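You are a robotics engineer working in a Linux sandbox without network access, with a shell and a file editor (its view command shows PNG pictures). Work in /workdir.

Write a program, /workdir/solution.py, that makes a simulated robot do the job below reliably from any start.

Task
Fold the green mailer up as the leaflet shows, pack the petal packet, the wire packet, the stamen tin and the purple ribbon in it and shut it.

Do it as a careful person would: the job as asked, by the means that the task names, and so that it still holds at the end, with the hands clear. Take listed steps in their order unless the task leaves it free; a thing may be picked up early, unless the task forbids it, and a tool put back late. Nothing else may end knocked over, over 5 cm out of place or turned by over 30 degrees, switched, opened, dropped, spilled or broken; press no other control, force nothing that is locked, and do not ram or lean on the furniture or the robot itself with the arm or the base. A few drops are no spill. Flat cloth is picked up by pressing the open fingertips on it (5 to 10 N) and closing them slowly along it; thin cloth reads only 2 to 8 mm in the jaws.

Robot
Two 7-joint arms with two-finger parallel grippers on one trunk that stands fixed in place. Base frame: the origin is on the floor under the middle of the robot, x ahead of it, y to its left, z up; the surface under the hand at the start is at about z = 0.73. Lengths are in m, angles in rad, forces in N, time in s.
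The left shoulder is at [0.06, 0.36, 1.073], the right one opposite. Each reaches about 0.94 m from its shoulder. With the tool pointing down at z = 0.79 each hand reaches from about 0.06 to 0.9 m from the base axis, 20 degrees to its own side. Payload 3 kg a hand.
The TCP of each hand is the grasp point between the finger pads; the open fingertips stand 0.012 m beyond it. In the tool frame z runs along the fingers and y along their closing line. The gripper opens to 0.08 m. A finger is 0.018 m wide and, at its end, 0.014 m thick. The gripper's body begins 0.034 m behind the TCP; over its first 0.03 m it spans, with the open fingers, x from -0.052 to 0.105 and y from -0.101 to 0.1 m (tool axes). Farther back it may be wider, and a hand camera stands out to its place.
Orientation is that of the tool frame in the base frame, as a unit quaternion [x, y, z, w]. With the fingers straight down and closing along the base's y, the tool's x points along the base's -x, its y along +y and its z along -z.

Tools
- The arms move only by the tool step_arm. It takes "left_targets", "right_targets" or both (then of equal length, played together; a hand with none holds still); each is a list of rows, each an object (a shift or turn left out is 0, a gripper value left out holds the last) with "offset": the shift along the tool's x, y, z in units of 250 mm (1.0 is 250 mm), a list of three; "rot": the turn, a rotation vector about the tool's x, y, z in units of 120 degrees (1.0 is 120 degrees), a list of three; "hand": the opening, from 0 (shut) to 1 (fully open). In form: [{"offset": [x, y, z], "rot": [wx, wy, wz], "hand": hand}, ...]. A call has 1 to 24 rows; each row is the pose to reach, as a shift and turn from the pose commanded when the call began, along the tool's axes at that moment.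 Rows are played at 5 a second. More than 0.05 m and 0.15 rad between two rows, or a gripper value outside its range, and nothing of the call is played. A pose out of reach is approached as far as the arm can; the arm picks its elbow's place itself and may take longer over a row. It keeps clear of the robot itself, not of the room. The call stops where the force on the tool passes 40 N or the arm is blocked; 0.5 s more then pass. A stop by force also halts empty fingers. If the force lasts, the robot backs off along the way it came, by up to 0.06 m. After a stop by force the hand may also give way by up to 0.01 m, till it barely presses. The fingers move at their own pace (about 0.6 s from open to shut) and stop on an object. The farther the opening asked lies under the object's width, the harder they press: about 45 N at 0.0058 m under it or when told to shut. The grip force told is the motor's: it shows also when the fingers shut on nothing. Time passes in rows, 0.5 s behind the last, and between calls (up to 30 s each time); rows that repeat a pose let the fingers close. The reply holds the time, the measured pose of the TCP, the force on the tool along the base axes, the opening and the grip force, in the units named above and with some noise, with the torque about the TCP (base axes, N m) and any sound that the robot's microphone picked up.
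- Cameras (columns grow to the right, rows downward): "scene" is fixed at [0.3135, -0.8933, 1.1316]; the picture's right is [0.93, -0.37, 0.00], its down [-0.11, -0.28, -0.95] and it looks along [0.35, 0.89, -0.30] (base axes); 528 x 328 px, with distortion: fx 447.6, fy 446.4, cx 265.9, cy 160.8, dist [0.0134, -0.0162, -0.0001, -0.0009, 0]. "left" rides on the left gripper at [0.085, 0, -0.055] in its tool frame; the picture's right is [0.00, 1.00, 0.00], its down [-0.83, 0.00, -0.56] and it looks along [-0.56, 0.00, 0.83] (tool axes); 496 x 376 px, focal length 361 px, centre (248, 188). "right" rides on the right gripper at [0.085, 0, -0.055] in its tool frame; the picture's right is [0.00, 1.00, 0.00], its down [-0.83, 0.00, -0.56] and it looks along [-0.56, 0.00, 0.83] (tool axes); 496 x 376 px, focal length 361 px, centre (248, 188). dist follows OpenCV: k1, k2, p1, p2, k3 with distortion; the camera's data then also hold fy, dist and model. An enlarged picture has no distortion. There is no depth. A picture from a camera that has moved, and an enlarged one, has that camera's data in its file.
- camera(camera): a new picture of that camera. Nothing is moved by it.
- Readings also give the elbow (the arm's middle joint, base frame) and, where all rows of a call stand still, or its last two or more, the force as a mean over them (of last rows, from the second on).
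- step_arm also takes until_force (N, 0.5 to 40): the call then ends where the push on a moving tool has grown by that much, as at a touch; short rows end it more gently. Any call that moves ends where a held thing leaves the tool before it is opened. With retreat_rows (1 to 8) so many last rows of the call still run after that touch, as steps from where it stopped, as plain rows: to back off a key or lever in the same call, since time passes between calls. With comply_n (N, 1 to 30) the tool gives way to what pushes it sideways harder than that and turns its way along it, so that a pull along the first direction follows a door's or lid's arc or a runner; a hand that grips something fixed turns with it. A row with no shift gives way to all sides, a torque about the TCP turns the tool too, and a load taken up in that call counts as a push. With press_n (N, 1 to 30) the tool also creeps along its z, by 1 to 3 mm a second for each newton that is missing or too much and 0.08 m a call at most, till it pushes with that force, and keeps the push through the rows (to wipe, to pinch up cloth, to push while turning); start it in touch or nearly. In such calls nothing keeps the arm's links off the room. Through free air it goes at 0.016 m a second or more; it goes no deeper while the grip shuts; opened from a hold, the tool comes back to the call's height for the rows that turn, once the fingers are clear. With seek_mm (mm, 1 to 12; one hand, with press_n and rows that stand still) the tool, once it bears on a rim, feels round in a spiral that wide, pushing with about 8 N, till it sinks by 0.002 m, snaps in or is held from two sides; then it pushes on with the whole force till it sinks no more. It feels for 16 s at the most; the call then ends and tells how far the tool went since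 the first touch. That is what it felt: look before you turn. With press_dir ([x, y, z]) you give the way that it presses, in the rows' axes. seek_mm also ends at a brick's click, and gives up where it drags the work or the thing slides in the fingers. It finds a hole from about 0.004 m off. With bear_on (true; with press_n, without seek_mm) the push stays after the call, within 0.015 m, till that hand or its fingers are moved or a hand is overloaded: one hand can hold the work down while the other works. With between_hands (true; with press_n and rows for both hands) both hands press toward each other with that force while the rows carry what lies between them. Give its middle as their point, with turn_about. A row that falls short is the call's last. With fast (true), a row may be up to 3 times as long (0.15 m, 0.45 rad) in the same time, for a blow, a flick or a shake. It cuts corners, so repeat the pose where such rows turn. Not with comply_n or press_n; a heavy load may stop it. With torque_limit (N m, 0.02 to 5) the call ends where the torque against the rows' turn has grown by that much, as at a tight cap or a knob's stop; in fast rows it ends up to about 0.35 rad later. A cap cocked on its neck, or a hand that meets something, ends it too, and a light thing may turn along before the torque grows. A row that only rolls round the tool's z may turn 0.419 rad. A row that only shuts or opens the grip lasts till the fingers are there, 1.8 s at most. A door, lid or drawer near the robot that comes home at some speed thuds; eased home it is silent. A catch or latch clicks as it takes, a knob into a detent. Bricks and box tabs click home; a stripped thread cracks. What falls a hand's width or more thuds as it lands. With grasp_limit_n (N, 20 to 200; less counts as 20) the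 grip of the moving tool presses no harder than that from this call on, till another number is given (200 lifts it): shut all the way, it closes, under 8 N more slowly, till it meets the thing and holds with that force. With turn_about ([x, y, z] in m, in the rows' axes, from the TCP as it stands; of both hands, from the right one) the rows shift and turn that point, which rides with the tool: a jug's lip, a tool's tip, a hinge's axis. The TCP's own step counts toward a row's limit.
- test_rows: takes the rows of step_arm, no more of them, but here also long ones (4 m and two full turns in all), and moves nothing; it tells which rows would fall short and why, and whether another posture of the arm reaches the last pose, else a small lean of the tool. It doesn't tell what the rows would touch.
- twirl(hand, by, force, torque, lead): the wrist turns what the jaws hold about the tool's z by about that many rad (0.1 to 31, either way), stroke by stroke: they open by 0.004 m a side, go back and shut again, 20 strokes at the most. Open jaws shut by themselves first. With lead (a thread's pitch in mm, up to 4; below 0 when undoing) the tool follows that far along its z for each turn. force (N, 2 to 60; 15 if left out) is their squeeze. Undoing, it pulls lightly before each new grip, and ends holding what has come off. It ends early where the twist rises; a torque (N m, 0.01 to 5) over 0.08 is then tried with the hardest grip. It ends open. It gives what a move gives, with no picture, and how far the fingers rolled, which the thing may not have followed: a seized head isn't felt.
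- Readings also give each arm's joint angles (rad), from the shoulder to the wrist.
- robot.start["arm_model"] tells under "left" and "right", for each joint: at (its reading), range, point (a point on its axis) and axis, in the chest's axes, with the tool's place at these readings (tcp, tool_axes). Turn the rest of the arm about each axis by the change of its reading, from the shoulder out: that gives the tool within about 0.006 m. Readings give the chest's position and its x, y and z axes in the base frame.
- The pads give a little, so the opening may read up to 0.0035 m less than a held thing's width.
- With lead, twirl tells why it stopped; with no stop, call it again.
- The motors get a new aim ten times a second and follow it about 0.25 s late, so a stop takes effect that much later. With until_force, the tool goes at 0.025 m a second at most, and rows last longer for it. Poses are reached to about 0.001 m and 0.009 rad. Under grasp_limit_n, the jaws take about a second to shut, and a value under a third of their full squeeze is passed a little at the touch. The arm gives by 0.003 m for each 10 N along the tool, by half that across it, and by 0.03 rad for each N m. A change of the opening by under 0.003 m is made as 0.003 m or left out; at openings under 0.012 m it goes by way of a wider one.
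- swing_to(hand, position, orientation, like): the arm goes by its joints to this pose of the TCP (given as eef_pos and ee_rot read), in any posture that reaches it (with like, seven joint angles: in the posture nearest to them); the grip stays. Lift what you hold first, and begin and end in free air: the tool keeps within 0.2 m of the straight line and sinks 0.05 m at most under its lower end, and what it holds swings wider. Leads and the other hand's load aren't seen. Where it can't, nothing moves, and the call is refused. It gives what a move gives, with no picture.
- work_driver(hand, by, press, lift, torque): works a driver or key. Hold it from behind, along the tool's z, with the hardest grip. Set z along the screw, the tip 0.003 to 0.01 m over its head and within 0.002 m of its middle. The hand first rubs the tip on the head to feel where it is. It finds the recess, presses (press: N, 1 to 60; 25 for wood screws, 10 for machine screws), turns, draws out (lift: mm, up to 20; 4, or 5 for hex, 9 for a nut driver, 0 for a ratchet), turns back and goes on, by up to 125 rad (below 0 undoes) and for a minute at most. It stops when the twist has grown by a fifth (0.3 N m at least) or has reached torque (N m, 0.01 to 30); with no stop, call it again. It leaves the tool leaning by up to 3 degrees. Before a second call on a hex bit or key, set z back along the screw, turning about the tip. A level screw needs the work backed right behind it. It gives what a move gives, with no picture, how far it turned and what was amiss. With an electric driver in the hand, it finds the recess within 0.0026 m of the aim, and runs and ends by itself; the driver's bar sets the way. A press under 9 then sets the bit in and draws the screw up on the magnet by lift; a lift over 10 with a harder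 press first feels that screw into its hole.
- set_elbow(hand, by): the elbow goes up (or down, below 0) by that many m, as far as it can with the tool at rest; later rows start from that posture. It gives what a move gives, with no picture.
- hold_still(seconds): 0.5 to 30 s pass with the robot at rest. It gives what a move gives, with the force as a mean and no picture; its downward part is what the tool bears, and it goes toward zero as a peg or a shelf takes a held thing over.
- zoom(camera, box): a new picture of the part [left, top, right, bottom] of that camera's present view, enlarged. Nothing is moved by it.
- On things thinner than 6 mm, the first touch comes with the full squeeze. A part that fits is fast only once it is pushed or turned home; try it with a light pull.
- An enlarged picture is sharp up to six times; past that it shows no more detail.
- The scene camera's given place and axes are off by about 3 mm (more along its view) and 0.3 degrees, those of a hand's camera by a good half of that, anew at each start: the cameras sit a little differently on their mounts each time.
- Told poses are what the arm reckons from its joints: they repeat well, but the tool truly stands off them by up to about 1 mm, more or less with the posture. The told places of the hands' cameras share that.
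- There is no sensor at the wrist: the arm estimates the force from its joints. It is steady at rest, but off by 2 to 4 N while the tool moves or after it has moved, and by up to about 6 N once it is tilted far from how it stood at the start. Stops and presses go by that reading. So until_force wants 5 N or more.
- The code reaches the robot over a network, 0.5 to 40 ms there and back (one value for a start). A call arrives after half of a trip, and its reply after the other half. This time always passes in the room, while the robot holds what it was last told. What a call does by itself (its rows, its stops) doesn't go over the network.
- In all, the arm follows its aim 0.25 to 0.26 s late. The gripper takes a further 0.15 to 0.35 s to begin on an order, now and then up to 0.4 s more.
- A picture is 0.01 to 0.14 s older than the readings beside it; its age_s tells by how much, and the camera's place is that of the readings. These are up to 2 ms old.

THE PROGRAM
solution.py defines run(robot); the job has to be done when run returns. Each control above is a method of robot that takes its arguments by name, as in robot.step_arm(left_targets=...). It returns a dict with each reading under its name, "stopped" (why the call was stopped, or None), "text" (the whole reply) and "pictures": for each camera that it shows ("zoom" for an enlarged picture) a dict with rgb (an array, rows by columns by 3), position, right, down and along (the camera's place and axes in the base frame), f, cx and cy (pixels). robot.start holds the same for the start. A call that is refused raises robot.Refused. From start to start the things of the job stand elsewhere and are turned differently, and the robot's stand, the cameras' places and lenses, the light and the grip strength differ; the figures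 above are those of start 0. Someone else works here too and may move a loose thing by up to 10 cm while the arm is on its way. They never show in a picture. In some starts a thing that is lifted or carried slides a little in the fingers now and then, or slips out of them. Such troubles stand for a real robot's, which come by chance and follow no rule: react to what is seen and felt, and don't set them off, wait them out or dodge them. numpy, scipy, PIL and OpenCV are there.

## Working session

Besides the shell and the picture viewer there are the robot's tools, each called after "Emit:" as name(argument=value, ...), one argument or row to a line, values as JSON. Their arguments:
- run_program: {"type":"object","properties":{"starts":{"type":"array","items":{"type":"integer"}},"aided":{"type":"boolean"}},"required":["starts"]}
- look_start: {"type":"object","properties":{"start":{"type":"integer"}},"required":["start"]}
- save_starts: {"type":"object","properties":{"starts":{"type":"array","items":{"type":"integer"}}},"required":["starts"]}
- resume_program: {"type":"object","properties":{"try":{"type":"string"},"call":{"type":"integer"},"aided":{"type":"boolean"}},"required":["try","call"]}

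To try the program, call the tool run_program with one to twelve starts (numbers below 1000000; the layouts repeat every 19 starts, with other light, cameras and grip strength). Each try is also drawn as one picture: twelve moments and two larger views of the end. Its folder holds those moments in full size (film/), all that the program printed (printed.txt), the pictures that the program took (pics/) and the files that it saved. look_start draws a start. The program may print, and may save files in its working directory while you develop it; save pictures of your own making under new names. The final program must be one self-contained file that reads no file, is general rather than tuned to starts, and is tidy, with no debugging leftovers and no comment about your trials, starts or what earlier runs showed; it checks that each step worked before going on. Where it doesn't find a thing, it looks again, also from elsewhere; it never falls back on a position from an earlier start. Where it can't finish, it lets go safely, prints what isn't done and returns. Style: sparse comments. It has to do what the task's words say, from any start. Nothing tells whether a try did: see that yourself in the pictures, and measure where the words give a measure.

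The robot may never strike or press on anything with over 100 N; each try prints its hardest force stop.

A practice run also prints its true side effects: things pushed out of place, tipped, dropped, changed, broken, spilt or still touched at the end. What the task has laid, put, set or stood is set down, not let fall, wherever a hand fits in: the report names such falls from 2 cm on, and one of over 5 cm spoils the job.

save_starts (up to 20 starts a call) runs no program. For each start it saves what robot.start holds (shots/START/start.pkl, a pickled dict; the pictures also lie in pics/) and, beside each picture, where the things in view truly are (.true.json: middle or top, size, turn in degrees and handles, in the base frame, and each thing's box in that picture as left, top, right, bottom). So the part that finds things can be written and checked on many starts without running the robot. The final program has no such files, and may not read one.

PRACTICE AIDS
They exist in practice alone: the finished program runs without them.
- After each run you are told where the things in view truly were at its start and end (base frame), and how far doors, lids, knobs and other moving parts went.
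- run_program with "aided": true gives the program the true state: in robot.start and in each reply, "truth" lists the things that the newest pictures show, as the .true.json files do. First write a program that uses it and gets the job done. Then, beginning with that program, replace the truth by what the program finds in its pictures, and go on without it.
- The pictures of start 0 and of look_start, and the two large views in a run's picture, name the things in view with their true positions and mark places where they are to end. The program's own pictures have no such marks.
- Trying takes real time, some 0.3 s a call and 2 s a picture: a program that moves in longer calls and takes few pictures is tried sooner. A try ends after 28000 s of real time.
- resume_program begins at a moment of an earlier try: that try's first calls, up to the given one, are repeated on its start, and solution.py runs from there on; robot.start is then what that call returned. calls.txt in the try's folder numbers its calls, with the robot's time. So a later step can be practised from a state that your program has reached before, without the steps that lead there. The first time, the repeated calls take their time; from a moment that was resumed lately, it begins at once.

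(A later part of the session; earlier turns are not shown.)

```bash
cd /workdir; cat dev/model.py dev/job.py
```

```text
EAR = [(59.5, 92.5), (112, 92.5), (111, 119), (96.5, 145), (64, 145), (59.5, 140)]
WING = [(117.5, 84.5), (217.5, 84.5), (200.5, 133.5), (164, 133.5), (143, 121), (127, 108), (119, 95)]
TUCK = [(224, -80), (254, -80), (265, -77), (273, -69), (276, -58), (276, 58), (273, 69), (265, 77), (254, 80),
        (224, 80)]
INNER = [(-54, 160.5), (54, 160.5), (50.5, 217), (-50.5, 217)]
Panel = namedtuple('Panel', 'parent hinge outward outline')


def oblong(u0, u1, v0, v1):
    return [(u0, v0), (u1, v0), (u1, v1), (u0, v1)]


def blank_panels():
    panels = {'floor': (None, 0, (1, 0), oblong(-56.5, 56.5, -96, 96)),
              'front': ('floor', 56.5, (-1, 0), oblong(-114.5, -56.5, -92.5, 92.5)),
              'back': ('floor', 56.5, (1, 0), oblong(56.5, 114.5, -92.5, 92.5)),
              'lid': ('back', 114.5, (1, 0), oblong(114.5, 224, -84.5, 84.5)),
              'tuck': ('lid', 224, (1, 0), TUCK)}
    for side, s in zip(HANDS, (1, -1)):
        for name, parent, hinge, outline in (
                ('front ear', 'front', 92.5, [(-u, v) for u, v in EAR]), ('back ear', 'back', 92.5, EAR),
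                ('wing', 'lid', 84.5, WING), ('outer', 'floor', 96, oblong(-58, 58, 96, 154)),
                ('top', side + ' outer', 154, oblong(-54, 54, 154, 160.5)), ('inner', side + ' top', 160.5, INNER)):
            panels[side + ' ' + name] = (parent, hinge, (0, s), [(u, v * s) for u, v in outline])
    return {name: Panel(parent, hinge, vec(*out, 0), np.array(outline, float))
            for name, (parent, hinge, out, outline) in panels.items()}


PANELS = blank_panels()


def panel_frames(folds):
    """For each panel, the turn and shift that take its flat (u, v, 0) to the mailer's frame."""
    frames = {'floor': (np.eye(3), CARD / 2 * UP)}
    for name, panel in PANELS.items():
        if panel.parent:
            R0, t0 = frames[panel.parent]
            R = turn(np.cross(panel.outward, UP), folds.get(name, 0))
            hinge = panel.hinge * panel.outward
            frames[name] = R0 @ R, t0 + R0 @ (hinge - R @ hinge)
    return frames


def on_panel(name, folds, u, v, inward=0.):
    """A point of a panel, and the normal of the panel's outer face."""
    R, t = panel_frames(folds)[name]
    return R @ vec(u, v, inward) + t, -R[:, 2]


class Job:
    """Strokes are written for the right hand working and the left one holding; side mirrors them."""

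    def __init__(self, robot):
        self.arms = Arms(robot)
        self.box = Mailer((480, -180, TABLE), 0)
        self.mounts = {hand: np.zeros(6) for hand in HANDS}
        self.side = 'right'

    def hand(self, role):
        return self.side if role == 'work' else HANDS[self.side == 'left']

    def flip(self):
        return MIRROR if self.side == 'left' else np.eye(3)

    def to_base(self, pose):
        F, A = self.flip(), self.box.axes
        return Pose(self.box.origin + A @ F @ pose.p, A @ F @ pose.R @ F, pose.gap)

    def to_box(self, pose):
        F, A = self.flip(), self.box.axes
        return Pose(F @ A.T @ (pose.p - self.box.origin), F @ A.T @ pose.R @ F, pose.gap)

    def where(self, role):
        return self.to_box(self.arms.pose(self.hand(role)))

    def aim(self, role):
        return self.to_box(self.arms.aim[self.hand(role)])

    def force(self, role):
        return self.flip() @ self.box.axes.T @ self.arms.force(self.hand(role))

    def go(self, step=45., work=None, hold=None, **options):
        self.arms.move({self.hand(role): [self.to_base(p) for p in way]
                        for role, way in (('work', work), ('hold', hold)) if way}, step, **options)

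    def over(self, role, pose, height):
        """A way to a pose that crosses at no less than a height."""
        now = self.aim(role)
        return [shifted(now, 0, 0, max(0, height - now.p[2])), shifted(pose, 0, 0, max(0, height - pose.p[2])), pose]

    def around(self, role, pose, height=100):
        """A way to a pose on which the hand turns well in front of the raised lid."""
        way = self.over(role, pose, height)
        return way[:1] + [shifted(p, min(0, -72 - p.p[0]), 0, 0) for p in way[:2]] + way[1:]

    def downward(self, role):
        """The way to aim so that a pressing arm pushes straight down: it spreads away from its shoulder."""
        hand = self.hand(role)
        inward = (SHOULDERS[hand] - self.arms.aim[hand].p) * (1, 1, 0)
        return self.flip() @ self.box.axes.T @ (.38 * inward / np.linalg.norm(inward) - UP)

    def press(self, role, force, reach=20, way=None, **options):
        """Lowers a hand by small steps until it meets this much more force."""
        before, way, gone = self.force(role)[2], self.downward(role) if way is None else way, 0.
        while gone < reach:
            missing = force + before - self.force(role)[2]
            if missing < .15 * force:
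                return
            step = max(1.5, missing / 2.8)
            self.go(2., **{role: [shifted(self.aim(role), *(step * way))]}, **options)
            gone += step
        raise Setback('the %s hand met nothing' % self.hand(role))

    def pin(self, role, pose, force=20):
        self.go(**{role: self.over(role, pose, 120)})
        self.go(25., **{role: [shifted(at_height(pose, CARD + z), *(-3 * (self.downward(role) + UP))) for z in (12, 4)]})
        self.press(role, force)

    def let_up(self, role):
        self.go(**{role: [shifted(self.aim(role), *(-8 * self.downward(role))), shifted(self.aim(role), 0, 0, 25)]})

    def view(self, hand):
        return View(self.arms.call('camera', camera=hand)['pictures'][hand], self.mounts[hand])

    def watching(self, hand):
        """The pose from which a hand sees the whole mailer from its own side."""
        s, (x, y, _) = 1 if hand == 'left' else -1, self.box.origin
        return place((np.clip(x + 40, 440, 620), y + 340 * s, TABLE + 330), attitude(-90 * s, 0, 16.5 * s), 80, CAMERA)

    def stand_by(self, *hands):
        """Takes the hands up to their watching poses, and unwinds an arm that has twisted itself on the way."""
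        arms = self.arms
        arms.move({h: [shifted(arms.aim[h], 0, 0, max(0, TABLE + 250 - arms.aim[h].p[2]))] + [self.watching(h)] * 2
                   for h in hands}, exact=False)
        for hand in hands:
            if abs(arms.joints(hand) - POSTURES[hand])[[2, 4]].max() > .7 and arms.pose(hand).p[2] > TABLE + 180:
                arms.swing(hand, self.watching(hand), POSTURES[hand])
            arms.settle(hand)

    def pinch_up_front(self):
        """One finger pins the floor, the other grips the front edge, and the hand rolls back on its heel."""
        self.side = 'left' if np.linalg.norm((self.box.origin - SHOULDERS['left'])[:2]) < 740 else 'right'
        gap, v = 65, -40

        def before_edge(u, z):
            return at_height(place((u, v, 0), attitude(90, -2.4), gap, (0, gap / 2, 12)), z)

        self.go(work=self.over('work', before_edge(-121, 25), 120) + [before_edge(-121, 4)])
        self.press('work', 5, 10)
        level = tip_corners(self.where('work'), (-1,))[:, 2].min() - CARD
        self.go(1.5, work=[before_edge(-119, level + .6), before_edge(-112.8, level + .6)])
        way, depth, before = self.downward('work'), 6, self.force('work')[2]

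        def rolled(angle, squeeze):
            heel = vec(gap - 99.8, v, level) + (depth + np.interp(angle, (-1.1, 7, 29), (0, 1.3, 2.5))) * way
            return place(heel, attitude(90, angle), gap - squeeze, (0, -gap / 2 - 13, 12))

        self.go(1.3, work=[rolled(-1.1, 0)])
        depth += np.clip((22 + before - self.force('work')[2]) / 2.8, 0, 5)
        self.go(1.3, work=[rolled(-1.1, 0)])
        self.go(work=[rolled(-1.1, 7)], grasp_limit_n=20)
        self.go(work=[rolled(a, 7 if a < 11 else 11) for a in (3, 7, 11, 15, 20, 25, 29)])
        self.arms.wait(4)
        last = rolled(29, 11)
        self.go(work=[shifted(last, 0, 0, z) for z in (3, 6, 9, 12, 18)] + [shifted(last, -8, 0, 26, gap=80)] * 4
                + [shifted(last, -20, 0, 55, gap=80)])
        self.go(work=[self.aim('work')], grasp_limit_n=200)

    def overfold_front(self, top=150):
        self.side = 'left'
        R, gap, spot = attitude(90, 1.5, -22), 30, (0, -28, 12)

        def on_edge(angle):
            point, _ = on_panel('front', {'front': angle}, -113, -74, -1.5)
            return at_height(place(point, R, gap, spot), max(point[2] - 12, 2))

        def on_face(angle):
            point, normal = on_panel('front', {'front': angle}, -105, -74, -1.5)
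            return against(place(point, R, gap, spot), point, normal)

        start = min(self.box.folds['front'], 82)
        ready = shifted(on_edge(start), -10, 0, 0)
        self.go(work=self.over('work', shifted(ready, 0, 0, 15), 90))
        self.pin('hold', place((15, 58, 70), attitude(0, 10), 80))
        self.go(8., work=[ready])
        self.go(work=[on_edge(a) for a in np.arange(start, 90, 8)] + [on_face(a) for a in range(90, top + 1, 10)],
                exact=False)
        self.arms.wait(5)
        self.go(work=[on_face(a) for a in np.linspace(top - 15, .4 * top, 6)] + [shifted(on_face(.4 * top), -5, 0, 55)],
                exact=False)
        self.let_up('hold')

    @staticmethod
    def on_front_wall(angle, gap=0., v=60, lean=30):
        """The holding hand's grip on the front wall."""
        point, _ = on_panel('front', {'front': angle}, -85.5 - lean / 2, v)
        return place(point, attitude(-90, angle - 90, lean), gap, (0, 0, 0))

    def grip_front(self, angle, gap=44, **where):
        grip = self.on_front_wall(angle, gap, **where)
        self.go(hold=self.around('hold', drawn_back(grip, 45)) + [grip])
        self.go(hold=[grip._replace(gap=0)], grasp_limit_n=200)
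        if not 1 < self.arms.pose(self.hand('hold')).gap < 5:
            raise Setback('the front wall is not in the jaws')

    def release_front(self, gap=40):
        grip = self.aim('hold')._replace(gap=gap)
        self.go(hold=[grip])
        self.go(hold=[drawn_back(grip, 55)])

    def crease_back(self):
        """The lid is pinned to the table while the floor is swung over it by the front wall."""
        def swung(angle):
            c, s = cs(angle)
            return shifted(self.on_front_wall(max(82, angle - 6)), 113 * (1 - c), 0, 114 * s)

        self.pin('work', place((150, -60, 70), attitude(180, 12, -15)))
        self.go(hold=[swung(a) for a in range(0, 109, 6)])
        self.arms.wait(8)
        self.go(hold=[swung(a) for a in range(100, 59, -8)])
        self.let_up('work')
        self.stand_by(self.side)
        self.go(hold=[swung(a) for a in (52, 42, 32, 22, 12, 5, 0)] + [self.on_front_wall(65)])

    def overfold_back(self):
        self.side = 'right'
        v = 10

        def on_face(angle):
            point, normal = on_panel('back', {'back': angle}, 106.5, v, -1.5)
            return against(place(point, attitude(180, max(0, 128 - angle)), 0, (-7, 0, 11)), point, normal)

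        u, _, z = on_panel('tuck', self.box.folds, 276, 0)[0]
        u = max(u, 110)
        self.pin('hold', place((0, 178, 70), attitude(-90, 0, 15), 80))
        self.go(work=self.over('work', place((u + 65, v, z + 25), attitude(180)), z + 45))
        self.go(20., work=[place((u + 62, v, z - 75), attitude(180)), place((175, v, 80), attitude(180, 8)),
                           place((120, v, 52), attitude(180, 25))]
                + [on_face(a) for a in (88, 96, 104, 112, 120, 128, 136, 142, 147, 151, 154)])
        for angle in (157, 160, 163, 166):
            self.arms.wait(1.5)
            if self.force('work')[2] < 24:
                self.go(work=[on_face(angle)])
        self.arms.wait(10); say(self,'dwelt')
        self.go(work=[on_face(a) for a in range(158, 87, -7)] + [place((125, v, 52), attitude(180, 28)),
                place((170, v, 80), attitude(180, 8)), place((170, v, 250), attitude(180))])
        self.let_up('hold')

    def shift_box(self, origin):
        """Slides the mailer by the front wall and squares it up: sideways first, then forward or back."""
        grip, start, way = self.on_front_wall(85), (self.box.origin.copy(), self.box.heading), []
        for t in .5 - .5 * np.cos(np.linspace(0, np.pi, 20)):
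            self.box.origin = start[0] + (origin - start[0]) * (t * t, t * (2 - t), 0)
            self.box.heading = start[1] * (1 - t)
            way.append(self.to_base(shifted(grip, 0, 0, 2 * np.sin(np.pi * t))))
        self.arms.move({self.hand('hold'): way}, 20)

    def fold_back_ear(self):
        def on_ear(angle, lower=0):
            point, normal = on_panel('right back ear', {'back': back, 'right back ear': angle}, 81 - lower,
                                     np.interp(angle, (-40, -10), (-136, -131)), -1.5)
            R = turn(UP, -np.clip(angle, 0, 90)) @ attitude(90, np.interp(angle, (-30, -5), (-8, 0)),
                                                            -np.interp(angle, (53, 88, 150), (38, 23, 28)))
            gap = np.interp(angle, (-30, 0, 35), (0, 34, 80))
            return against(place(point, R, gap, (0, gap / 2 + 13, 10)), point, normal, (1,))

        back, start = self.box.folds['back'], min(self.box.folds[self.side + ' back ear'], 40) - 16
        self.go(work=self.over('work', drawn_back(on_ear(start), 60), 100) + [on_ear(start)])
        self.go(work=[on_ear(a) for a in np.linspace(start, 125, 17)[1:]]
                + [on_ear(a, lower) for a, lower in ((134, 2), (142, 4), (149, 6), (154, 8))], slips=True, exact=False)
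        self.go(work=[on_ear(155, lower) for lower in np.linspace(8, 15, 20)], exact=False)
        self.go(work=[on_ear(140, 12)] + [on_ear(a) for a in (120, 100, 80, 65)] + [shifted(on_ear(65), 0, -20, 65)])

    def fold_front_ear(self):
        def on_ear(angle):
            point, normal = on_panel('right front ear', {'front': 88, 'right front ear': angle}, -78, -134, -1.5)
            return against(place(point, attitude(0), 80, (0, 46.5, 12)), point, normal, (1,))

        self.go(work=self.over('work', on_ear(-25), 90))
        self.go(work=[on_ear(a) for a in range(-10, 147, 12)])
        self.arms.wait(6)
        self.go(work=[on_ear(a) for a in (130, 110, 90, 65)] + [shifted(on_ear(65), 0, -20, 65)])

    def raise_side(self, far):
        """The box is tipped to get a finger under the side, which is then rolled over the ears and pinched home."""
        def tipped(pose, angle):
            X, pivot = turn((1, 0, 0), -angle), vec(0, far, 0)
            return Pose(pivot + X @ (pose.p - pivot), X @ pose.R, pose.gap)

        def under_edge(outer, tip=0.):
            point, _ = on_panel('right inner', {'right outer': outer}, -8, -217, -1.5)
            return place(tipped(Pose(point, DOWN, 0), tip).p, attitude(0, 0, -30), 0, (0, 13, 0))

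        def on_face(outer):
            point, normal = on_panel('right inner', {'right outer': outer}, -8, -204.5, -1.5)
            return against(place(point, attitude(0, 0, -30), 0, (0, 13, 12)), point, normal, (1,))

        grip, tip = self.on_front_wall(88), np.degrees(70 / (217 + far))
        below = shifted(under_edge(0, tip), 0, 0, -16)
        self.go(work=self.over('work', shifted(below, 0, -25, 0), 100))
        self.go(8., hold=[tipped(grip, tip * t) for t in (.2, .4, .6, .8, 1)])
        self.go(10., work=[below, under_edge(0, tip)])
        steps = np.linspace(0, 1, 8)[1:]
        self.go(work=[under_edge(36 * t, tip * (1 - t)) for t in steps], hold=[tipped(grip, tip * (1 - t)) for t in steps])
        self.go(work=[under_edge(a) for a in (42, 48, 54)] + [on_face(a) for a in range(60, 91, 6)])

    def lock_side(self):
        """The inner wall is rolled over the ears and, between the loose jaws, pressed home with the palm."""
        def rolled(roll):
            top = min(.8 * roll, 75)
            folds = {'right outer': 90, 'right top': top, 'right inner': roll - top}
            reach = np.interp(roll, (30, 90, 170), (204.5, 189, 200))
            point, normal = on_panel('right inner', folds, -8, -reach, -1.5)
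            R = attitude(0, 0, -np.interp(roll, (0, 50, 110), (30, 25, 0)))
            gap = min(56, .75 * roll, 2 * point[1] + 194 if roll > 120 else 56)
            spot = (0, gap / 2 + np.interp(roll, (30, 90), (13, 0)), 12)
            return against(place(point, R, gap, spot), point, normal, (1,))

        self.go(work=[rolled(a) for a in range(10, 151, 10)], slips=True)
        self.seat_tabs()

    def seat_tabs(self):
        """Under the palm's push the hand rocks, which sweeps the tabs over their slots."""
        def astride(gap):
            return place((-8, -98.3 + gap / 2, 22 + .15 * gap), attitude(0), gap)

        def rocked(pose, angle):
            return place(drawn_back(pose, 34).p, turn((1, 0, 0), -angle) @ pose.R, pose.gap, (0, 0, -34))

        self.arms.sounds.clear()
        for gap in (38, 30, 22, 16, 13):
            self.go(work=[astride(gap)], slips=True)
        for first in (0, -2, -3):
            self.go(work=[rocked(astride(13), first)], slips=True)
            self.press('work', 13, slips=True)
            pressed = self.aim('work')
            for sweep in np.arange(.4, 6.5, .4).reshape(4, -1):
                if 'click' not in self.arms.sounds:
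                    self.go(work=[rocked(pressed, a) for a in sweep], slips=True)
            if 'click' in self.arms.sounds:
                self.press('work', 6, slips=True)
                break
        else:
            raise Setback('the tabs did not click')
        self.go(work=[astride(13)], slips=True)
        self.go(work=[astride(13)._replace(gap=30)] * 2 + [shifted(astride(13), 0, 0, 70, gap=30)], slips=True)

    def swap(self):
        """The working hand takes over the front wall."""
        self.release_front()
        self.go(hold=[place((-72, 250, 120), attitude(-45), 80)])
        self.side = HANDS[self.side == 'left']
        self.grip_front(88)

    def fold_tuck(self):
        """The holding hand's body stops the lid while the tuck is pushed over it."""
        def on_tuck(lid, tuck):
            point, normal = on_panel('tuck', {'back': 89, 'lid': lid, 'tuck': tuck}, 262, -45, -1.5)
            R = attitude(90, np.interp(tuck, (0, 100), (10, -20)), -28)
            return against(place(point, R, 0, (0, 13, 12)), point, normal)

        self.go(work=self.over('work', on_tuck(-12, 0), 250))
        self.go(15., work=[on_tuck(0, 0), on_tuck(13, 0)])
        for seq in((10,20),(30,40),(50,60),(70,80),(88,95)):
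            self.go(work=[on_tuck(13, a) for a in seq])
        self.arms.wait(6)
        self.go(work=[on_tuck(13 * t, 55 + 40 * t) for t in (.8, .6, .4, .2, 0)] + [shifted(on_tuck(0, 55), 0, 0, 45)])

    def fold_wing(self):
        """A level hand sweeps the wing round and squeezes it against the lid."""
        def on_wing(angle):
            point, normal = on_panel('right wing', {'back': 89, 'right wing': angle}, 178, -122, -1.5)
            gap = np.interp(angle, (45, 90), (10, 45))
            if angle > 90:
                gap = 60.5 - point[0] + np.interp(angle, (90, 140), (6, -2))
            spot = (0, -gap / 2 - np.interp(angle, (70, 110), (13, 0)), 12)
            return against(place(point, attitude(-90, 0, -80), gap, spot), point, normal, (-1,))

        ready = shifted(on_wing(0), 18, 0, 0)
        self.go(work=[shifted(self.aim('work'), 0, -200 - self.aim('work').p[1], 0),
                      place((20, -190, 190), ready.R, ready.gap), shifted(ready, 0, -45, 0), ready])
        for seq in(range(0,41,10),range(50,91,10),range(100,131,10),(138,145,151,157)):
            self.go(work=[on_wing(a) for a in seq], slips=True)
        self.arms.wait(8)
        self.go(work=[on_wing(a) for a in (140, 125, 110, 95, 85)] + [shifted(on_wing(85), 0, -45, 0)], slips=True)

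    def steady_box(self):
        """The holding hand bears on the top of its side wall, clear of the lid's way."""
        above = place((0, 94.5, 65), attitude(90, 0, 82), 78, (-9, 0, 8))
        self.go(hold=[shifted(above, 0, 30, 30), above])
        self.press('hold', 26, 22, -UP)

    def close_lid(self):
        """The front finger curls the tuck in behind the front wall, the rear one follows on the lid."""
        def on_tuck(lid, tuck):
            point, normal = on_panel('tuck', {'back': 89, 'lid': lid, 'tuck': tuck}, 256, -22, -1.5)
            return against(place(point, attitude(90, min(0, 49 - lid), -18), 48, (0, 24, 12)), point, normal, (1,))

        def on_lid(lid):
            point, normal = on_panel('lid', {'back': 89, 'lid': lid}, 186, -22, -1.5)
            return against(place(point, attitude(90, -18, -18), 80, (0, -40, 12)), point, normal, (-1,))

        lid, tuck = self.box.folds['lid'], self.box.folds['tuck']
        first = on_tuck(lid, tuck)
        self.go(work=[shifted(self.aim('work'), 0, -60, 60), place((30, -200, 240), first.R, 48),
                      shifted(first, 8, 0, 35), shifted(first, 3, 0, 5)])
        for seq in(range(0,21,5),range(25,41,5),(44,48,52,56),(59,62),(65,68),(71,)):
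            self.go(work=[on_tuck(a, np.interp(a, (0, 15, 54, 64, 74), (tuck, tuck + 8, 113, 113, 101))) for a in seq], slips=True)
        self.go(8., work=[on_lid(72)], slips=True)
        self.go(work=[on_lid(a) for a in (75, 78, 81, 84, 87, 89, 91, 92)])
        self.arms.wait(8)
        self.go(10., work=[shifted(on_lid(92), 0, 0, 60)])
```

```bash
cd /workdir; cat dev/eyes.py dev/aid.py dev/main.py dev/x4.py
```

```text
def flat_map():
    """Which panel lies at each mm of the flat blank."""
    index = np.full((600, 600), -1, np.int32)
    for i, panel in enumerate(PANELS.values()):
        cv2.fillPoly(index, [np.round(panel.outline[:, ::-1] + 300).astype(np.int32)], i)
    return index


FLAT = flat_map()


def panel_at(points):
    u, v = np.clip(points[..., :2] + 300.5, 0, 599).astype(int).T
    return FLAT[u, v]


def rim_samples():
    """Points along the panels' edges: panel, place, outward direction and whether the edge is a cut one."""
    samples = []
    for i, panel in enumerate(PANELS.values()):
        for a, b in zip(panel.outline, np.roll(panel.outline, -1, 0)):
            length = np.linalg.norm(b - a)
            out = vec(b[1] - a[1], a[0] - b[0], 0) / length
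            out *= np.sign(out[:2] @ (a - panel.outline.mean(0)))
            n = max(1, round(length / 6))
            samples += [(i, vec(*(a + (b - a) * t), 0), out) for t in (np.arange(n) + .5) / n]
    panel, point, out = map(np.array, zip(*samples))
    return panel, point, out, panel_at(point + 4 * out) < 0


RIM_PANEL, RIM_POINT, RIM_OUT, RIM_CUT = rim_samples()


class View:
    """A picture with its camera; mount is the camera's small shift and turn on its bracket."""

    def __init__(self, picture, mount=None):
        self.told = vec(*picture['position']) * 1e3, np.array([picture[k] for k in ('right', 'down', 'along')])
        self.f, self.centre = picture['f'], vec(picture['cx'], picture['cy']) - .5
        self.mount = np.zeros(6) if mount is None else mount
        rgb = cv2.GaussianBlur(picture['rgb'].astype(np.float32), (0, 0), .7)
        pixels = rgb[::4, ::4].reshape(-1, 3)
        grey = pixels[(pixels.min(1) > np.maximum(60, .72 * pixels.max(1))) & (pixels.max(1) < 250)]
        if len(grey) > 200:
            rgb /= np.median(grey / grey.mean(1, keepdims=True), 0)
        self.rgb = rgb
        red, green, blue = cv2.split(rgb)
        self.tint = green - red
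        self.green = np.clip((np.minimum(self.tint, 2 * (green - blue)) / (green + red + 12) - .05) / .07, 0, 1)

    def camera(self):
        position, axes = self.told
        return position + self.mount[:3] @ axes, Rotation.from_rotvec(self.mount[3:] / 573).as_matrix() @ axes

    def project(self, points):
        position, axes = self.camera()
        d = (points - position) @ axes.T
        return self.f * d[..., :2] / np.maximum(d[..., 2:], 1) + self.centre

    def on_level(self, pixels, z):
        position, axes = self.camera()
        rays = np.insert((pixels - self.centre) / self.f, 2, 1, -1) @ axes
        return position + rays * (z - position[2]) / np.minimum(rays[..., 2:], -1e-3)

    def within(self, pixels, margin=3):
        return ((pixels >= margin) & (pixels < vec(*self.green.shape[::-1]) - 1 - margin)).all(-1)


def sample(image, pixels):
    return ndimage.map_coordinates(image, np.moveaxis(pixels[..., ::-1], -1, 0), order=1, mode='nearest')


class Mailer:
    def __init__(self, origin, heading):
        self.origin, self.heading = vec(*origin), heading
        self.folds = dict.fromkeys(list(PANELS)[1:], 0.)

    @property
    def axes(self):
        return turn(UP, self.heading)

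    def frames(self):
        R, t = map(np.array, zip(*panel_frames(self.folds).values()))
        return self.axes @ R, self.origin + t @ self.axes.T

    def outline(self, view):
        """The edge points that show against something not green: panel, flat place, pixel and outward direction."""
        R, t = self.frames()
        eye, turned = view.camera()[0], R[RIM_PANEL]
        points = np.einsum('nij,nj->ni', turned, RIM_POINT) + t[RIM_PANEL]
        rays = (points - eye) / np.linalg.norm(points - eye, axis=1, keepdims=True)
        facing, out = (rays * turned[:, :, 2]).sum(1), np.einsum('nij,nj->ni', turned, RIM_OUT)
        lift = -np.sign(facing)[:, None] * CARD / 2
        points += lift * turned[:, :, 2]
        across = np.cross(np.cross(turned[:, :, 2], out), rays)
        across *= np.sign((across * out).sum(1, keepdims=True)) / (np.linalg.norm(across, axis=1, keepdims=True) + 1e-9)
        hidden, backed = np.zeros((2, len(points)), bool)
        for i in range(len(R)):
            a = (eye - t[i]) @ R[i]
            for probe, flags, depth in ((points - across, hidden, 1), (points + 4 * across, backed, 9)):
                b = (probe - t[i]) @ R[i]
                s = a[2] / (a[2] - b[:, 2] + 1e-9)
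                flags |= (s > 0) & (s < depth) & (panel_at(a + s[:, None] * (b - a)) == i) & (RIM_PANEL != i)
        pixels = view.project(points)
        brown = RIM_CUT & ((out * rays).sum(1) < -.55)
        keep = ~hidden & (~backed | brown) & (abs(facing) > .1) & view.within(pixels, 6)
        normals = (view.project(points + across) - pixels)[keep]
        return (RIM_PANEL[keep], (RIM_POINT + lift * UP)[keep], pixels[keep],
                normals / np.linalg.norm(normals, axis=1, keepdims=True))

    def agreement(self, views):
        """For each panel, how many edge points should show and how many of them do."""
        due, seen = np.zeros((2, len(PANELS)))
        for view in views:
            panel, _, pixels, normals = self.outline(view)
            hit = ~np.isnan(nearest_edge(view, pixels, normals, 2.5))
            due += np.bincount(panel, minlength=len(PANELS))
            seen += np.bincount(panel, hit, len(PANELS))
        return due, seen

    def search(self, views, reach, swing):
        """Moves the model to where most of it lies on green."""
        R, t = self.frames()
        inner = (RIM_POINT - 7 * RIM_OUT)[::4]
        points = np.einsum('nij,nj->ni', R[RIM_PANEL[::4]], inner) + t[RIM_PANEL[::4]] - self.origin
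        images = [cv2.GaussianBlur(view.green, (0, 0), 3) for view in views]
        best = vec(0, 0, 0)
        for reach, swing, step in ((reach, swing, 14), (15, 6, 3)):
            steps = np.arange(-reach, reach + 1, step)
            shifts = np.stack(np.meshgrid(steps + best[0], steps + best[1], [0]), -1).reshape(-1, 1, 3)
            scores = []
            for angle in np.arange(-swing, swing + 1, step * .4) + best[2]:
                score = 0
                for view, image in zip(views, images):
                    pixels = view.project(self.origin + shifts + points @ turn(UP, angle).T)
                    score += np.where(view.within(pixels), sample(image, pixels), .6).sum(1)
                scores.append((score.max(), *shifts[score.argmax(), 0, :2], angle))
            best = vec(*max(scores)[1:])
        self.origin, self.heading = self.origin + (*best[:2], 0), self.heading + best[2]

    def scan(self, views, name, angles):
        """Tries a fold at each of these angles and keeps the best; the present one wins a tie."""
        expected, scores = self.folds[name], []
        for angle in angles:
            self.folds[name] = angle
            due, seen = self.agreement(views)
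            scores.append(seen.sum() - .35 * due.sum() - .02 * abs(angle - expected))
        self.folds[name] = angles[int(np.argmax(ndimage.gaussian_filter1d(scores, .6)))]

    def fit(self, views, free=(), mounts=()):
        """Least squares on the edges, over the pose, the free folds and the given cameras' mounts."""
        first = np.r_[self.origin[:2], self.heading, [self.folds[name] for name in free], np.ravel(mounts)]
        centre, slack = first.copy(), np.full(len(first), 4.)
        centre[3 + len(free):], slack[3 + len(free):] = 0, .3

        def adopt(x):
            self.origin, self.heading = vec(*x[:2], self.origin[2]), x[2]
            self.folds.update(zip(free, x[3:]))
            for mount, values in zip(mounts, x[3 + len(free):].reshape(-1, 6)):
                mount[:] = values

        def misses(x):
            adopt(x)
            R, t = self.frames()
            return np.concatenate([
                ((view.project(np.einsum('nij,nj->ni', R[panel], flat) + t[panel]) - edges) * normals).sum(1)
                for view, panel, flat, edges, normals in matches])

        x = first
        for reach in (10, 8, 6, 4, 3, 3):
            matches = []
            for view in views:
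                panel, flat, pixels, normals = self.outline(view)
                offset = nearest_edge(view, pixels, normals, reach)
                ok = ~np.isnan(offset)
                matches.append((view, panel[ok], flat[ok], (pixels + offset[:, None] * normals)[ok], normals[ok]))
            miss = misses(x)
            slopes = np.array([misses(x + .01 * e) - miss for e in np.eye(len(x))]).T * 100
            weights = 1 / (1 + (miss / (.35 * reach)) ** 2)
            x = x - np.linalg.solve(slopes.T * weights @ slopes + np.diag(1 / slack ** 2),
                                    slopes.T * weights @ miss + (x - centre) / slack ** 2)
            adopt(x)


def nearest_edge(view, pixels, normals, reach):
    """How far out along each normal the green ends, or nan."""
    steps = np.arange(-reach - 2, reach + 2.1, .5)
    line = pixels[:, None] + steps[:, None] * normals[:, None]
    green, tint = sample(view.green, line), sample(view.tint, line)
    fall = tint[:, 2:-6] - tint[:, 6:-2]
    peak = (fall >= np.roll(fall, 1, 1)) & (fall >= np.roll(fall, -1, 1)) & (green[:, :-8] - green[:, 8:] > .5)
    peak[:, [0, -1]] = False
    best = np.where(peak, abs(steps[4:-4]), 99).argmin(1).clip(1, fall.shape[1] - 2)
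    rows = np.arange(len(best))
    a, b, c = (fall[rows, best + k] for k in (-1, 0, 1))
    return np.where(peak.any(1), steps[best + 4] + .25 * (a - c) / np.minimum(a - 2 * b + c, -1e-3), np.nan)


import pickle
TRUE={'front':'front wall','back':'back wall','lid':'lid','tuck':'tuck flap'}
for _s in HANDS:
    for _a,_b in(('front ear','front ear'),('back ear','back ear'),('wing','lid wing'),('outer','outer wall'),('top','wall top'),('inner','inner wall')): TRUE[_s+' '+_a]=_s+' '+_b
PIV={'front':(-56.5,0),'back':(56.5,0),'lid':(114.5,0),'tuck':(224,0)}
for _s,_g in zip(HANDS,(1,-1)):
    for _n,_p in(('front ear',(-86.2,92.5)),('back ear',(86.3,92.5)),('wing',(167.9,84.5)),('outer',(0,96)),('top',(0,154)),('inner',(0,160.5))): PIV[_s+' '+_n]=(_p[0],_p[1]*_g)
T={}; NCALL=[0]
_call=Arms.call
def _aided(self,control,**k):
    r=_call(self,control,**k); NCALL[0]+=1
    if r.get('truth') is not None:
        for t in T.values(): t['live']=False
        for t in r['truth']: T[t['name'].replace('green mailer ','')]=dict(t,live=True)
    return r
Arms.call=_aided
def true_folds(): return {n:T[m]['now'] for n,m in TRUE.items() if m in T}
def chain(n): return n=='floor' or (T.get(TRUE[n],{}).get('live') and chain(PANELS[n].parent))
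def true_pose():
    f=true_folds(); a=[(0,0)]; b=[T['green mailer']['centre'][:2]]
    for n,m in TRUE.items():
        if chain(n):
            a.append(on_panel(n,f,*PIV[n])[0][:2]); b.append(T[m]['pivot'][:2])
    a=np.array(a,float); b=np.array(b)*1e3; h=(T['green mailer']['yaw']+180)%180-90
    if len(a)>2:
        x=(a-a.mean(0))@[1,1j]; y=(b-b.mean(0))@[1,1j]; h1=np.degrees(np.angle((y*x.conj()).sum())); h=float(np.clip(h1,h-.5,h+.5))
    return b.mean(0)-turn(UP,h)[:2,:2]@a.mean(0),h
def zoom_on(job,X=(0,0,50),size=420):
    p=SCENE[0]; d=(job.box.origin+job.box.axes@vec(*X))/1e3-p['position']; z=d@p['along']
    x=p['f']*(d@p['right'])/z+p['cx']; y=p['f']*(d@p['down'])/z+p['cy']; w=min(p['f']*size/1e3/z/2,262)
    x=np.clip(x,w,528-w); y=np.clip(y,w*.62,328-w*.62)
    job.arms.call('zoom',camera='scene',box=[int(k) for k in(x-w,y-w*.62,x+w,y+w*.62)])
SCENE=[]; SEEN={}
def aided_look(job,*a,**k):
    if not SCENE:
        SCENE.append(job.arms.call('camera',camera='scene')['pictures']['scene'])
    else: zoom_on(job)
    c,h=true_pose()
    if job.box is None: job.box=Mailer((*c,730),h)
    job.box.origin[:2]=c; job.box.heading=h; job.box.folds.update(true_folds()); say(job,'look')
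def log(o,show=False):
    open('log.txt','a').write(o+'\n')
    if show or VERBOSE: print(o)
VERBOSE=False
def say(job,tag):
    r=job.arms.reply; o='[%d] %s t=%.0f'%(NCALL[0],tag,r['time_s'])
    for h in HANDS:
        if job.arms.aim[h].p[2]<TABLE+240:
            o+=' %s%s'%(h[0].upper(),(job.box.axes.T@job.arms.force(h)).round().astype(int).tolist())
            e=job.arms.pose(h).p-job.arms.aim[h].p; a=np.degrees(Rotation.from_matrix(job.arms.pose(h).R@job.arms.aim[h].R.T).magnitude())
            if np.linalg.norm(job.arms.force(h))<5 and (np.linalg.norm(e)>1.5 or a>.7): o+='e(%.1f,%.1f,%.1f|%.1f)'%(*e,a)
            if r[h+'_finger_force']>2: o+='w%.1f/%dN'%(r[h+'_gripper_width']*1e3,r[h+'_finger_force'])
    if 'green mailer' in T:
        c,h=true_pose(); d=job.box.axes.T[:2,:2]@(c-job.box.origin[:2])
        o+=' off(%.1f,%.1f,%.1f)%s '%(*d,h-job.box.heading,' tilt%d'%T['green mailer']['tilt'] if T['green mailer']['tilt'] else '')
        o+=' '.join('%s=%.0f'%(''.join(w[0] for w in n.split()) if ' ' in n else n,a) for n,a in true_folds().items() if T[TRUE[n]]['live'] and abs(a-SEEN.get(n,0))>=1.5 and not SEEN.update({n:a}))
    log(o.replace(', ',','),tag.startswith('SETBACK'))
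def heard(job): pass
STD=('time_s','left_','right_','left joints','right joints','chest ')
_call2=Arms.call
def _odd(self,control,**k):
    r=_call2(self,control,**k)
    if control not in('camera','zoom'):
        for l in r.get('text','').split('\n'):
            if l.strip() and not l.startswith(STD+('stops so far',)): log('    > %d %s'%(NCALL[0],l[:190]))
    return r
Arms.call=_odd
def hand_zoom(job,hand,X,size):
    P=job.arms.pose(hand); X=job.box.origin+job.box.axes@vec(*X)
    d=P.R.T@(X-P.p)-vec(85,0,-55); z=d@vec(-.56,0,.83)
    x=361*d[1]/z+248; y=361*(d@vec(-.83,0,-.56))/z+188; w=min(361*size/z/2,246)
    x=np.clip(x,w,496-w); y=np.clip(y,w*.75,376-w*.75)
    job.arms.call('zoom',camera=hand,box=[int(k) for k in(x-w,y-w*.75,x+w,y+w*.75)])
def would(job,tag,**ways):
    t={}
    for role,way in ways.items():
        h=job.hand(role); p,R,_=job.arms.aim[h]
        t[h+'_targets']=[{'offset':(R.T@(r.p-p)/250).tolist(),'rot':(np.degrees(Rotation.from_matrix(R.T@r.R).as_rotvec())/120).tolist(),'hand':float(r.gap/80)} for r in map(job.to_base,way)]
    print('would',tag,job.arms.robot.test_rows(**t)['text'][:330].replace('\n',' '))
JOB=[]
_move=Arms.move
def _logged(self,ways,*a,**k):
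    import sys
    f=sys._getframe(1); names=[]
    while f and len(names)<2:
        if f.f_code.co_name not in('go','_logged','<lambda>'): names.append(f.f_code.co_name)
        f=f.f_back
    try: _move(self,ways,*a,**k)
    finally:
        if JOB and names[0] not in('stand_by',): say(JOB[0],'  '+names[0])
        elif JOB: log('    q '+' '.join(h[0]+str(self.joints(h).round(1).tolist()).replace(' ','')+'e(%.1f,%.1f,%.1f|%.2f)'%(*(self.pose(h).p-self.aim[h].p),np.degrees(Rotation.from_matrix(self.pose(h).R@self.aim[h].R.T).magnitude())) for h in ways))
Arms.move=_logged
NS=[0]
def dump(job,tag,pics):
    NS[0]+=1; c,h=true_pose() if 'green mailer' in T else (None,None)
    pickle.dump(dict(tag=tag,pics=pics,pose=(c,h),folds=true_folds(),live={n:T[m]['live'] for n,m in TRUE.items() if m in T},
        things={n:t for n,t in T.items() if 'packet' in n or 'tin' in n or 'ribbon' in n},est=(job.box.origin.copy(),job.box.heading,dict(job.box.folds))),open('snap%02d.pkl'%NS[0],'wb'))
def shoot(job,h): return (h,job.arms.call('camera',camera=h)['pictures'][h])
def zshoot(job,h,X,size):
    P=job.arms.pose(h); X=job.box.origin+job.box.axes@job.flip()@vec(*X)
    d=P.R.T@(X-P.p)-vec(85,0,-55); z=d@vec(-.56,0,.83)
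    x=361*d[1]/z+248; y=361*(d@vec(-.83,0,-.56))/z+188; w=min(361*size/z/2,246)
    x=np.clip(x,w,496-w); y=np.clip(y,w*.75,376-w*.75)
    return (h,job.arms.call('zoom',camera=h,box=[int(k) for k in(x-w,y-w*.75,x+w,y+w*.75)])['pictures']['zoom'])
def adopt_truth(job):
    c,h=true_pose(); job.box.origin[:2]=c; job.box.heading=h; job.box.folds.update(true_folds())
_swing=Arms.swing
def _lsw(self,h,*a):
    _swing(self,h,*a); log('    swung '+h+str(self.joints(h).round(1).tolist())+'e(%.1f,%.1f,%.1f|%.2f)'%(*(self.pose(h).p-self.aim[h].p),np.degrees(Rotation.from_matrix(self.pose(h).R@self.aim[h].R.T).magnitude())))
Arms.swing=_lsw
def run(robot):
    job=Job(robot); job.arms.call('camera',camera='scene'); adopt_truth(job); JOB.append(job)
    try:
        for s in STEPS:
            if type(s)==str: job.side=s; continue
            s(job); say(job,'== '+s.__name__)
    except Setback as e:
        say(job,'SETBACK %s'%e)
        for h in HANDS+('scene',): shoot(job,h)
def snap(j):
    j.stand_by(*HANDS); p=[shoot(j,h) for h in HANDS]; dump(j,'both',p); adopt_truth(j)
def snap1(j):
    j.stand_by(j.side); p=[shoot(j,j.side),zshoot(j,j.side,(0,-100,40),240)]; dump(j,'one',p); j.box.folds.update(true_folds())
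def calib(j):
    j.stand_by(*HANDS); p=[shoot(j,h) for h in HANDS]; o=j.box.origin
    far=o[0]>500
    end=place(o+((-110,0,260) if far else (190,0,300)),attitude(0 if far else 180),80,(0,0,0))
    j.arms.move({'right':[end]*3,'left':[place((520,220,1060),attitude(0),80,(0,0,0))]*3}); p+=[shoot(j,'right'),shoot(j,'left')]
    side=place((max(o[0]+40,440),o[1]-200,990),attitude(90),80,(0,0,0))
    j.arms.move({'right':[side]*3,'left':[place((max(o[0]-60,400),o[1]+200,990),attitude(-50),80,(0,0,0))]*3}); p+=[shoot(j,'right'),shoot(j,'left')]
    dump(j,'calib',p); adopt_truth(j)
def items(j):
    for n in('petal packet','wire packet','stamen tin','purple ribbon'):
        if n not in T: continue
        c=vec(*T[n]['centre'])*1e3; d=c-SHOULDERS['left']; az=np.degrees(np.arctan2(d[1],d[0]))
        R=turn(UP,az)@attitude(0,-15); P=drawn_back(place(c+(0,0,-1),R,80),70)
        j.arms.move({'left':[shifted(P,0,0,60)]+[P]*3}); dump(j,n,[shoot(j,'left')])
PL={}
def plan(j):
    R,t=j.box.frames(); X=np.vstack([np.c_[p.outline,0*p.outline[:,0]]@R[i].T+t[i] for i,p in enumerate(PANELS.values())])
    x=max(512,X[:,0].min()+85); y=min(T[n]['centre'][1]*1e3 for n in T if 'packet' in n or 'tin' in n or 'ribbon' in n)
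    PL['a']=vec(min(x,X[:,0].max()-283),np.clip(j.box.origin[1]-10,-250,-200),TABLE); PL['b']=vec(x,np.clip(y-300,-260,-220),TABLE); log(str(PL))
def hoist(j):
    j.side='right'; j.grip_front(min(j.box.folds['front'],85)); j.shift_box(PL['a']); j.crease_back(); j.release_front()
def shift(j):
    j.side='right'; j.grip_front(85); j.shift_box(PL['b']); j.go(hold=[j.on_front_wall(88)])
def side1(j): j.raise_side(220)
def side2(j): j.raise_side(97.5)
def grip(j): j.grip_front(88)
J=Job
def pinch(j):
    for k in range(6):
        try: j.pinch_up_front()
        except Setback as e: say(j,'SETBACK in pinch %s'%e)
        snap(j)
        if j.box.folds['front']>=11: return
    raise Setback('no pinch')
def first_front(j): j.overfold_front(130)
def prep(j):
    j.side='right'; j.go(work=[place((-72,-250,130),attitude(45),80)],hold=[place((-72,200,150),attitude(-90),80)])
    j.side='left'; j.grip_front(89,24,v=36,lean=41)
def handover(j):
    j.side='right'; j.steady_box(); say(j,'steady'); j.side='left'; j.release_front(24); j.side='right'
def off(j):
    j.let_up('hold'); j.go(hold=[shifted(j.aim('hold'),0,60,40)]); j.arms.wait(10)
```

```bash
cd /workdir; ls runs | tail -20; tail -45 runs/068_start6/log.txt | cut -c1-220
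```

```text
065_start6
066_start10
066_start11
066_start3
066_start6
067_start3
068_start10
068_start11
068_start3
068_start6
069_start13
069_start3
070_start13
070_start3
071_start10
071_start11
071_start13
071_start3
071_start6
071_start8
[146]   raise_side t=288 L[-1,-3,0]w3.0/31N R[2,0,0]w0.0/25N off(1.2,6.0,-0.0) tilt11 
[147]   raise_side t=290 L[-1,0,3]w3.0/32N R[2,-4,2]w0.0/25N off(0.9,2.1,0.4) front=88 lo=1 lt=1 ro=25 rt=10 ri=9
[148]   raise_side t=292 L[0,-2,2]w3.0/32N R[1,-2,1]w0.0/24N off(1.2,2.0,0.4) rfe=89 rbe=89 ro=82 rt=8 ri=7
[148] == side1 t=292 L[0,-2,2]w3.0/32N R[1,-2,1]w0.0/24N off(1.2,2.0,0.4) 
[149]   lock_side t=298 L[0,-2,1]w3.0/32N R[0,1,2] off(0.5,1.2,0.2) ro=89 rt=98 ri=51
[150]   seat_tabs t=299 L[0,-2,1]w3.0/31N R[0,0,0] off(0.2,1.1,-0.0) rt=96 ri=44
[151]   seat_tabs t=300 L[0,-3,1]w3.0/31N R[0,1,0] off(0.2,0.8,-0.0) ro=90 rt=99 ri=50
[152]   seat_tabs t=301 L[0,-4,0]w3.0/32N R[1,2,1] off(0.2,0.2,-0.1) ri=62
[153]   seat_tabs t=303 L[1,-7,0]w3.0/31N R[0,3,6]w18.9/20N off(0.2,-0.3,-0.1) rt=89 ri=74
[154]   seat_tabs t=304 L[1,-7,0]w3.0/31N R[0,3,7]w15.2/13N off(0.3,-0.3,-0.0) rt=78 ri=92
[155]   seat_tabs t=305 L[1,-7,0]w3.0/32N R[-1,3,7]w15.2/13N off(0.3,-0.3,-0.0) 
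[156]   press t=306 L[1,-7,0]w3.0/32N R[-3,3,19]w15.2/13N off(0.3,-0.3,-0.0) 
[157]   seat_tabs t=307 L[1,-7,0]w3.0/32N R[0,6,14]w15.5/14N off(0.3,-0.3,-0.0) 
[158]   seat_tabs t=309 L[2,-8,-1]w3.0/31N R[0,10,17]w14.8/12N off(0.0,-0.3,0.0) rt=74 ri=98
[159]   seat_tabs t=310 L[1,-7,0]w3.0/31N R[-1,8,16]w15.2/13N off(0.0,-0.3,0.0) 
[160]   seat_tabs t=312 L[1,-8,0]w3.0/32N R[-1,10,12]w15.2/13N off(0.1,-0.6,0.0) rt=72 ri=101
    > 161 stopped in row 2 (right hand): the held thing left the tool; the commanded pose is now the measured one
[162]   seat_tabs t=313 L[0,-3,1]w3.0/31N R[2,-2,0] off(0.3,1.6,-0.3) rt=77
[163]   press t=315 L[-1,-2,1]w3.0/31N R[1,0,0] off(0.2,1.6,-0.2) 
    > 164 heard: click, click
[164]   press t=316 L[0,-2,1]w3.0/32N R[2,0,3] off(0.2,1.6,-0.2) rt=81 ri=98
[165]   press t=317 L[0,-3,1]w3.0/31N R[4,1,10] off(0.2,1.6,-0.1) 
[166]   press t=317 L[0,-3,1]w3.0/31N R[2,1,14] off(0.2,1.6,-0.1) rt=84 ri=95
[167]   press t=318 L[0,-4,1]w3.0/32N R[4,2,16] off(0.1,1.6,-0.2) back=88 rt=88 ri=91
[168]   press t=319 L[0,-4,1]w3.0/32N R[5,1,21] off(0.1,1.6,-0.2) 
[169]   seat_tabs t=320 L[-1,-2,1]w3.0/32N R[0,-1,-1] off(0.3,1.5,-0.3) 
[170]   seat_tabs t=321 L[0,-2,0]w3.0/32N R[1,-1,0] off(0.3,1.6,-0.2) 
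[170] == lock_side t=321 L[0,-2,0]w3.0/32N R[1,-1,0] off(0.3,1.6,-0.2) 
    q r[-0.1,-0.0,-0.2,2.2,0.3,1.1,-2.0]e(0.2,-0.3,0.4|0.26)
[173] == snap1 t=325 L[-1,-2,1]w3.0/31N off(-0.2,1.4,-0.4) 
[174]   release_front t=327 L[-1,-2,1] off(-0.2,1.3,-0.4) 
[175]   release_front t=328 L[0,-2,0] off(-0.2,1.3,-0.4) 
[175] == release_front t=328 L[0,-2,0] off(-0.2,1.3,-0.4) 
    q l[1.7,0.3,-1.2,2.0,0.7,0.9,-1.4]e(0.2,0.3,-0.1|0.18) r[-0.1,-0.0,-0.2,2.2,0.3,1.1,-2.0]e(0.3,-0.1,0.5|0.08)
    swung left[0.5, 0.1, 0.0, 2.1, 0.3, 0.8, -1.2]e(-0.2,0.3,0.4|0.19)
[179] == snap t=333 off(0.0,0.0,0.0) 
[180]   grip_front t=336 R[1,0,1] off(-0.1,0.3,-0.1) 
[181]   grip_front t=338 R[2,0,0]w3.0/31N off(-0.7,0.8,0.3) 
[181] == grip t=338 R[2,0,0]w3.0/31N off(-0.7,0.8,0.3) 
[182]   fold_back_ear t=340 L[2,1,6]w0.0/24N R[1,-1,1]w3.0/31N off(-1.3,0.3,0.3) 
    > 184 left hand out of reach, approached as far as the arm can: row 1 (row 1: joint 5, 6 at its end (1 is at the shoulder); short by 0.004 m and 0.052 rad)
[184]   fold_back_ear t=346 L[0,0,1]e(-12.3,34.7,8.8|4.7) R[3,-2,0]w3.0/32N off(-0.5,-0.2,-0.2) lbe=92
[185]   fold_back_ear t=350 L[1,0,0]e(-13.1,35.2,8.7|4.7) R[2,-2,1]w3.0/32N off(-0.5,-0.2,-0.2) lbe=97
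[186]   fold_back_ear t=353 L[0,-3,-2]e(-4.6,35.5,7.7|4.8) R[2,-1,1]w3.0/32N off(-0.7,0.4,0.2) back=90
[186] SETBACK the left hand fell short t=353 L[0,-3,-2]e(-4.6,35.5,7.7|4.8) R[2,-1,1]w3.0/32N off(-0.7,0.4,0.2) 
```

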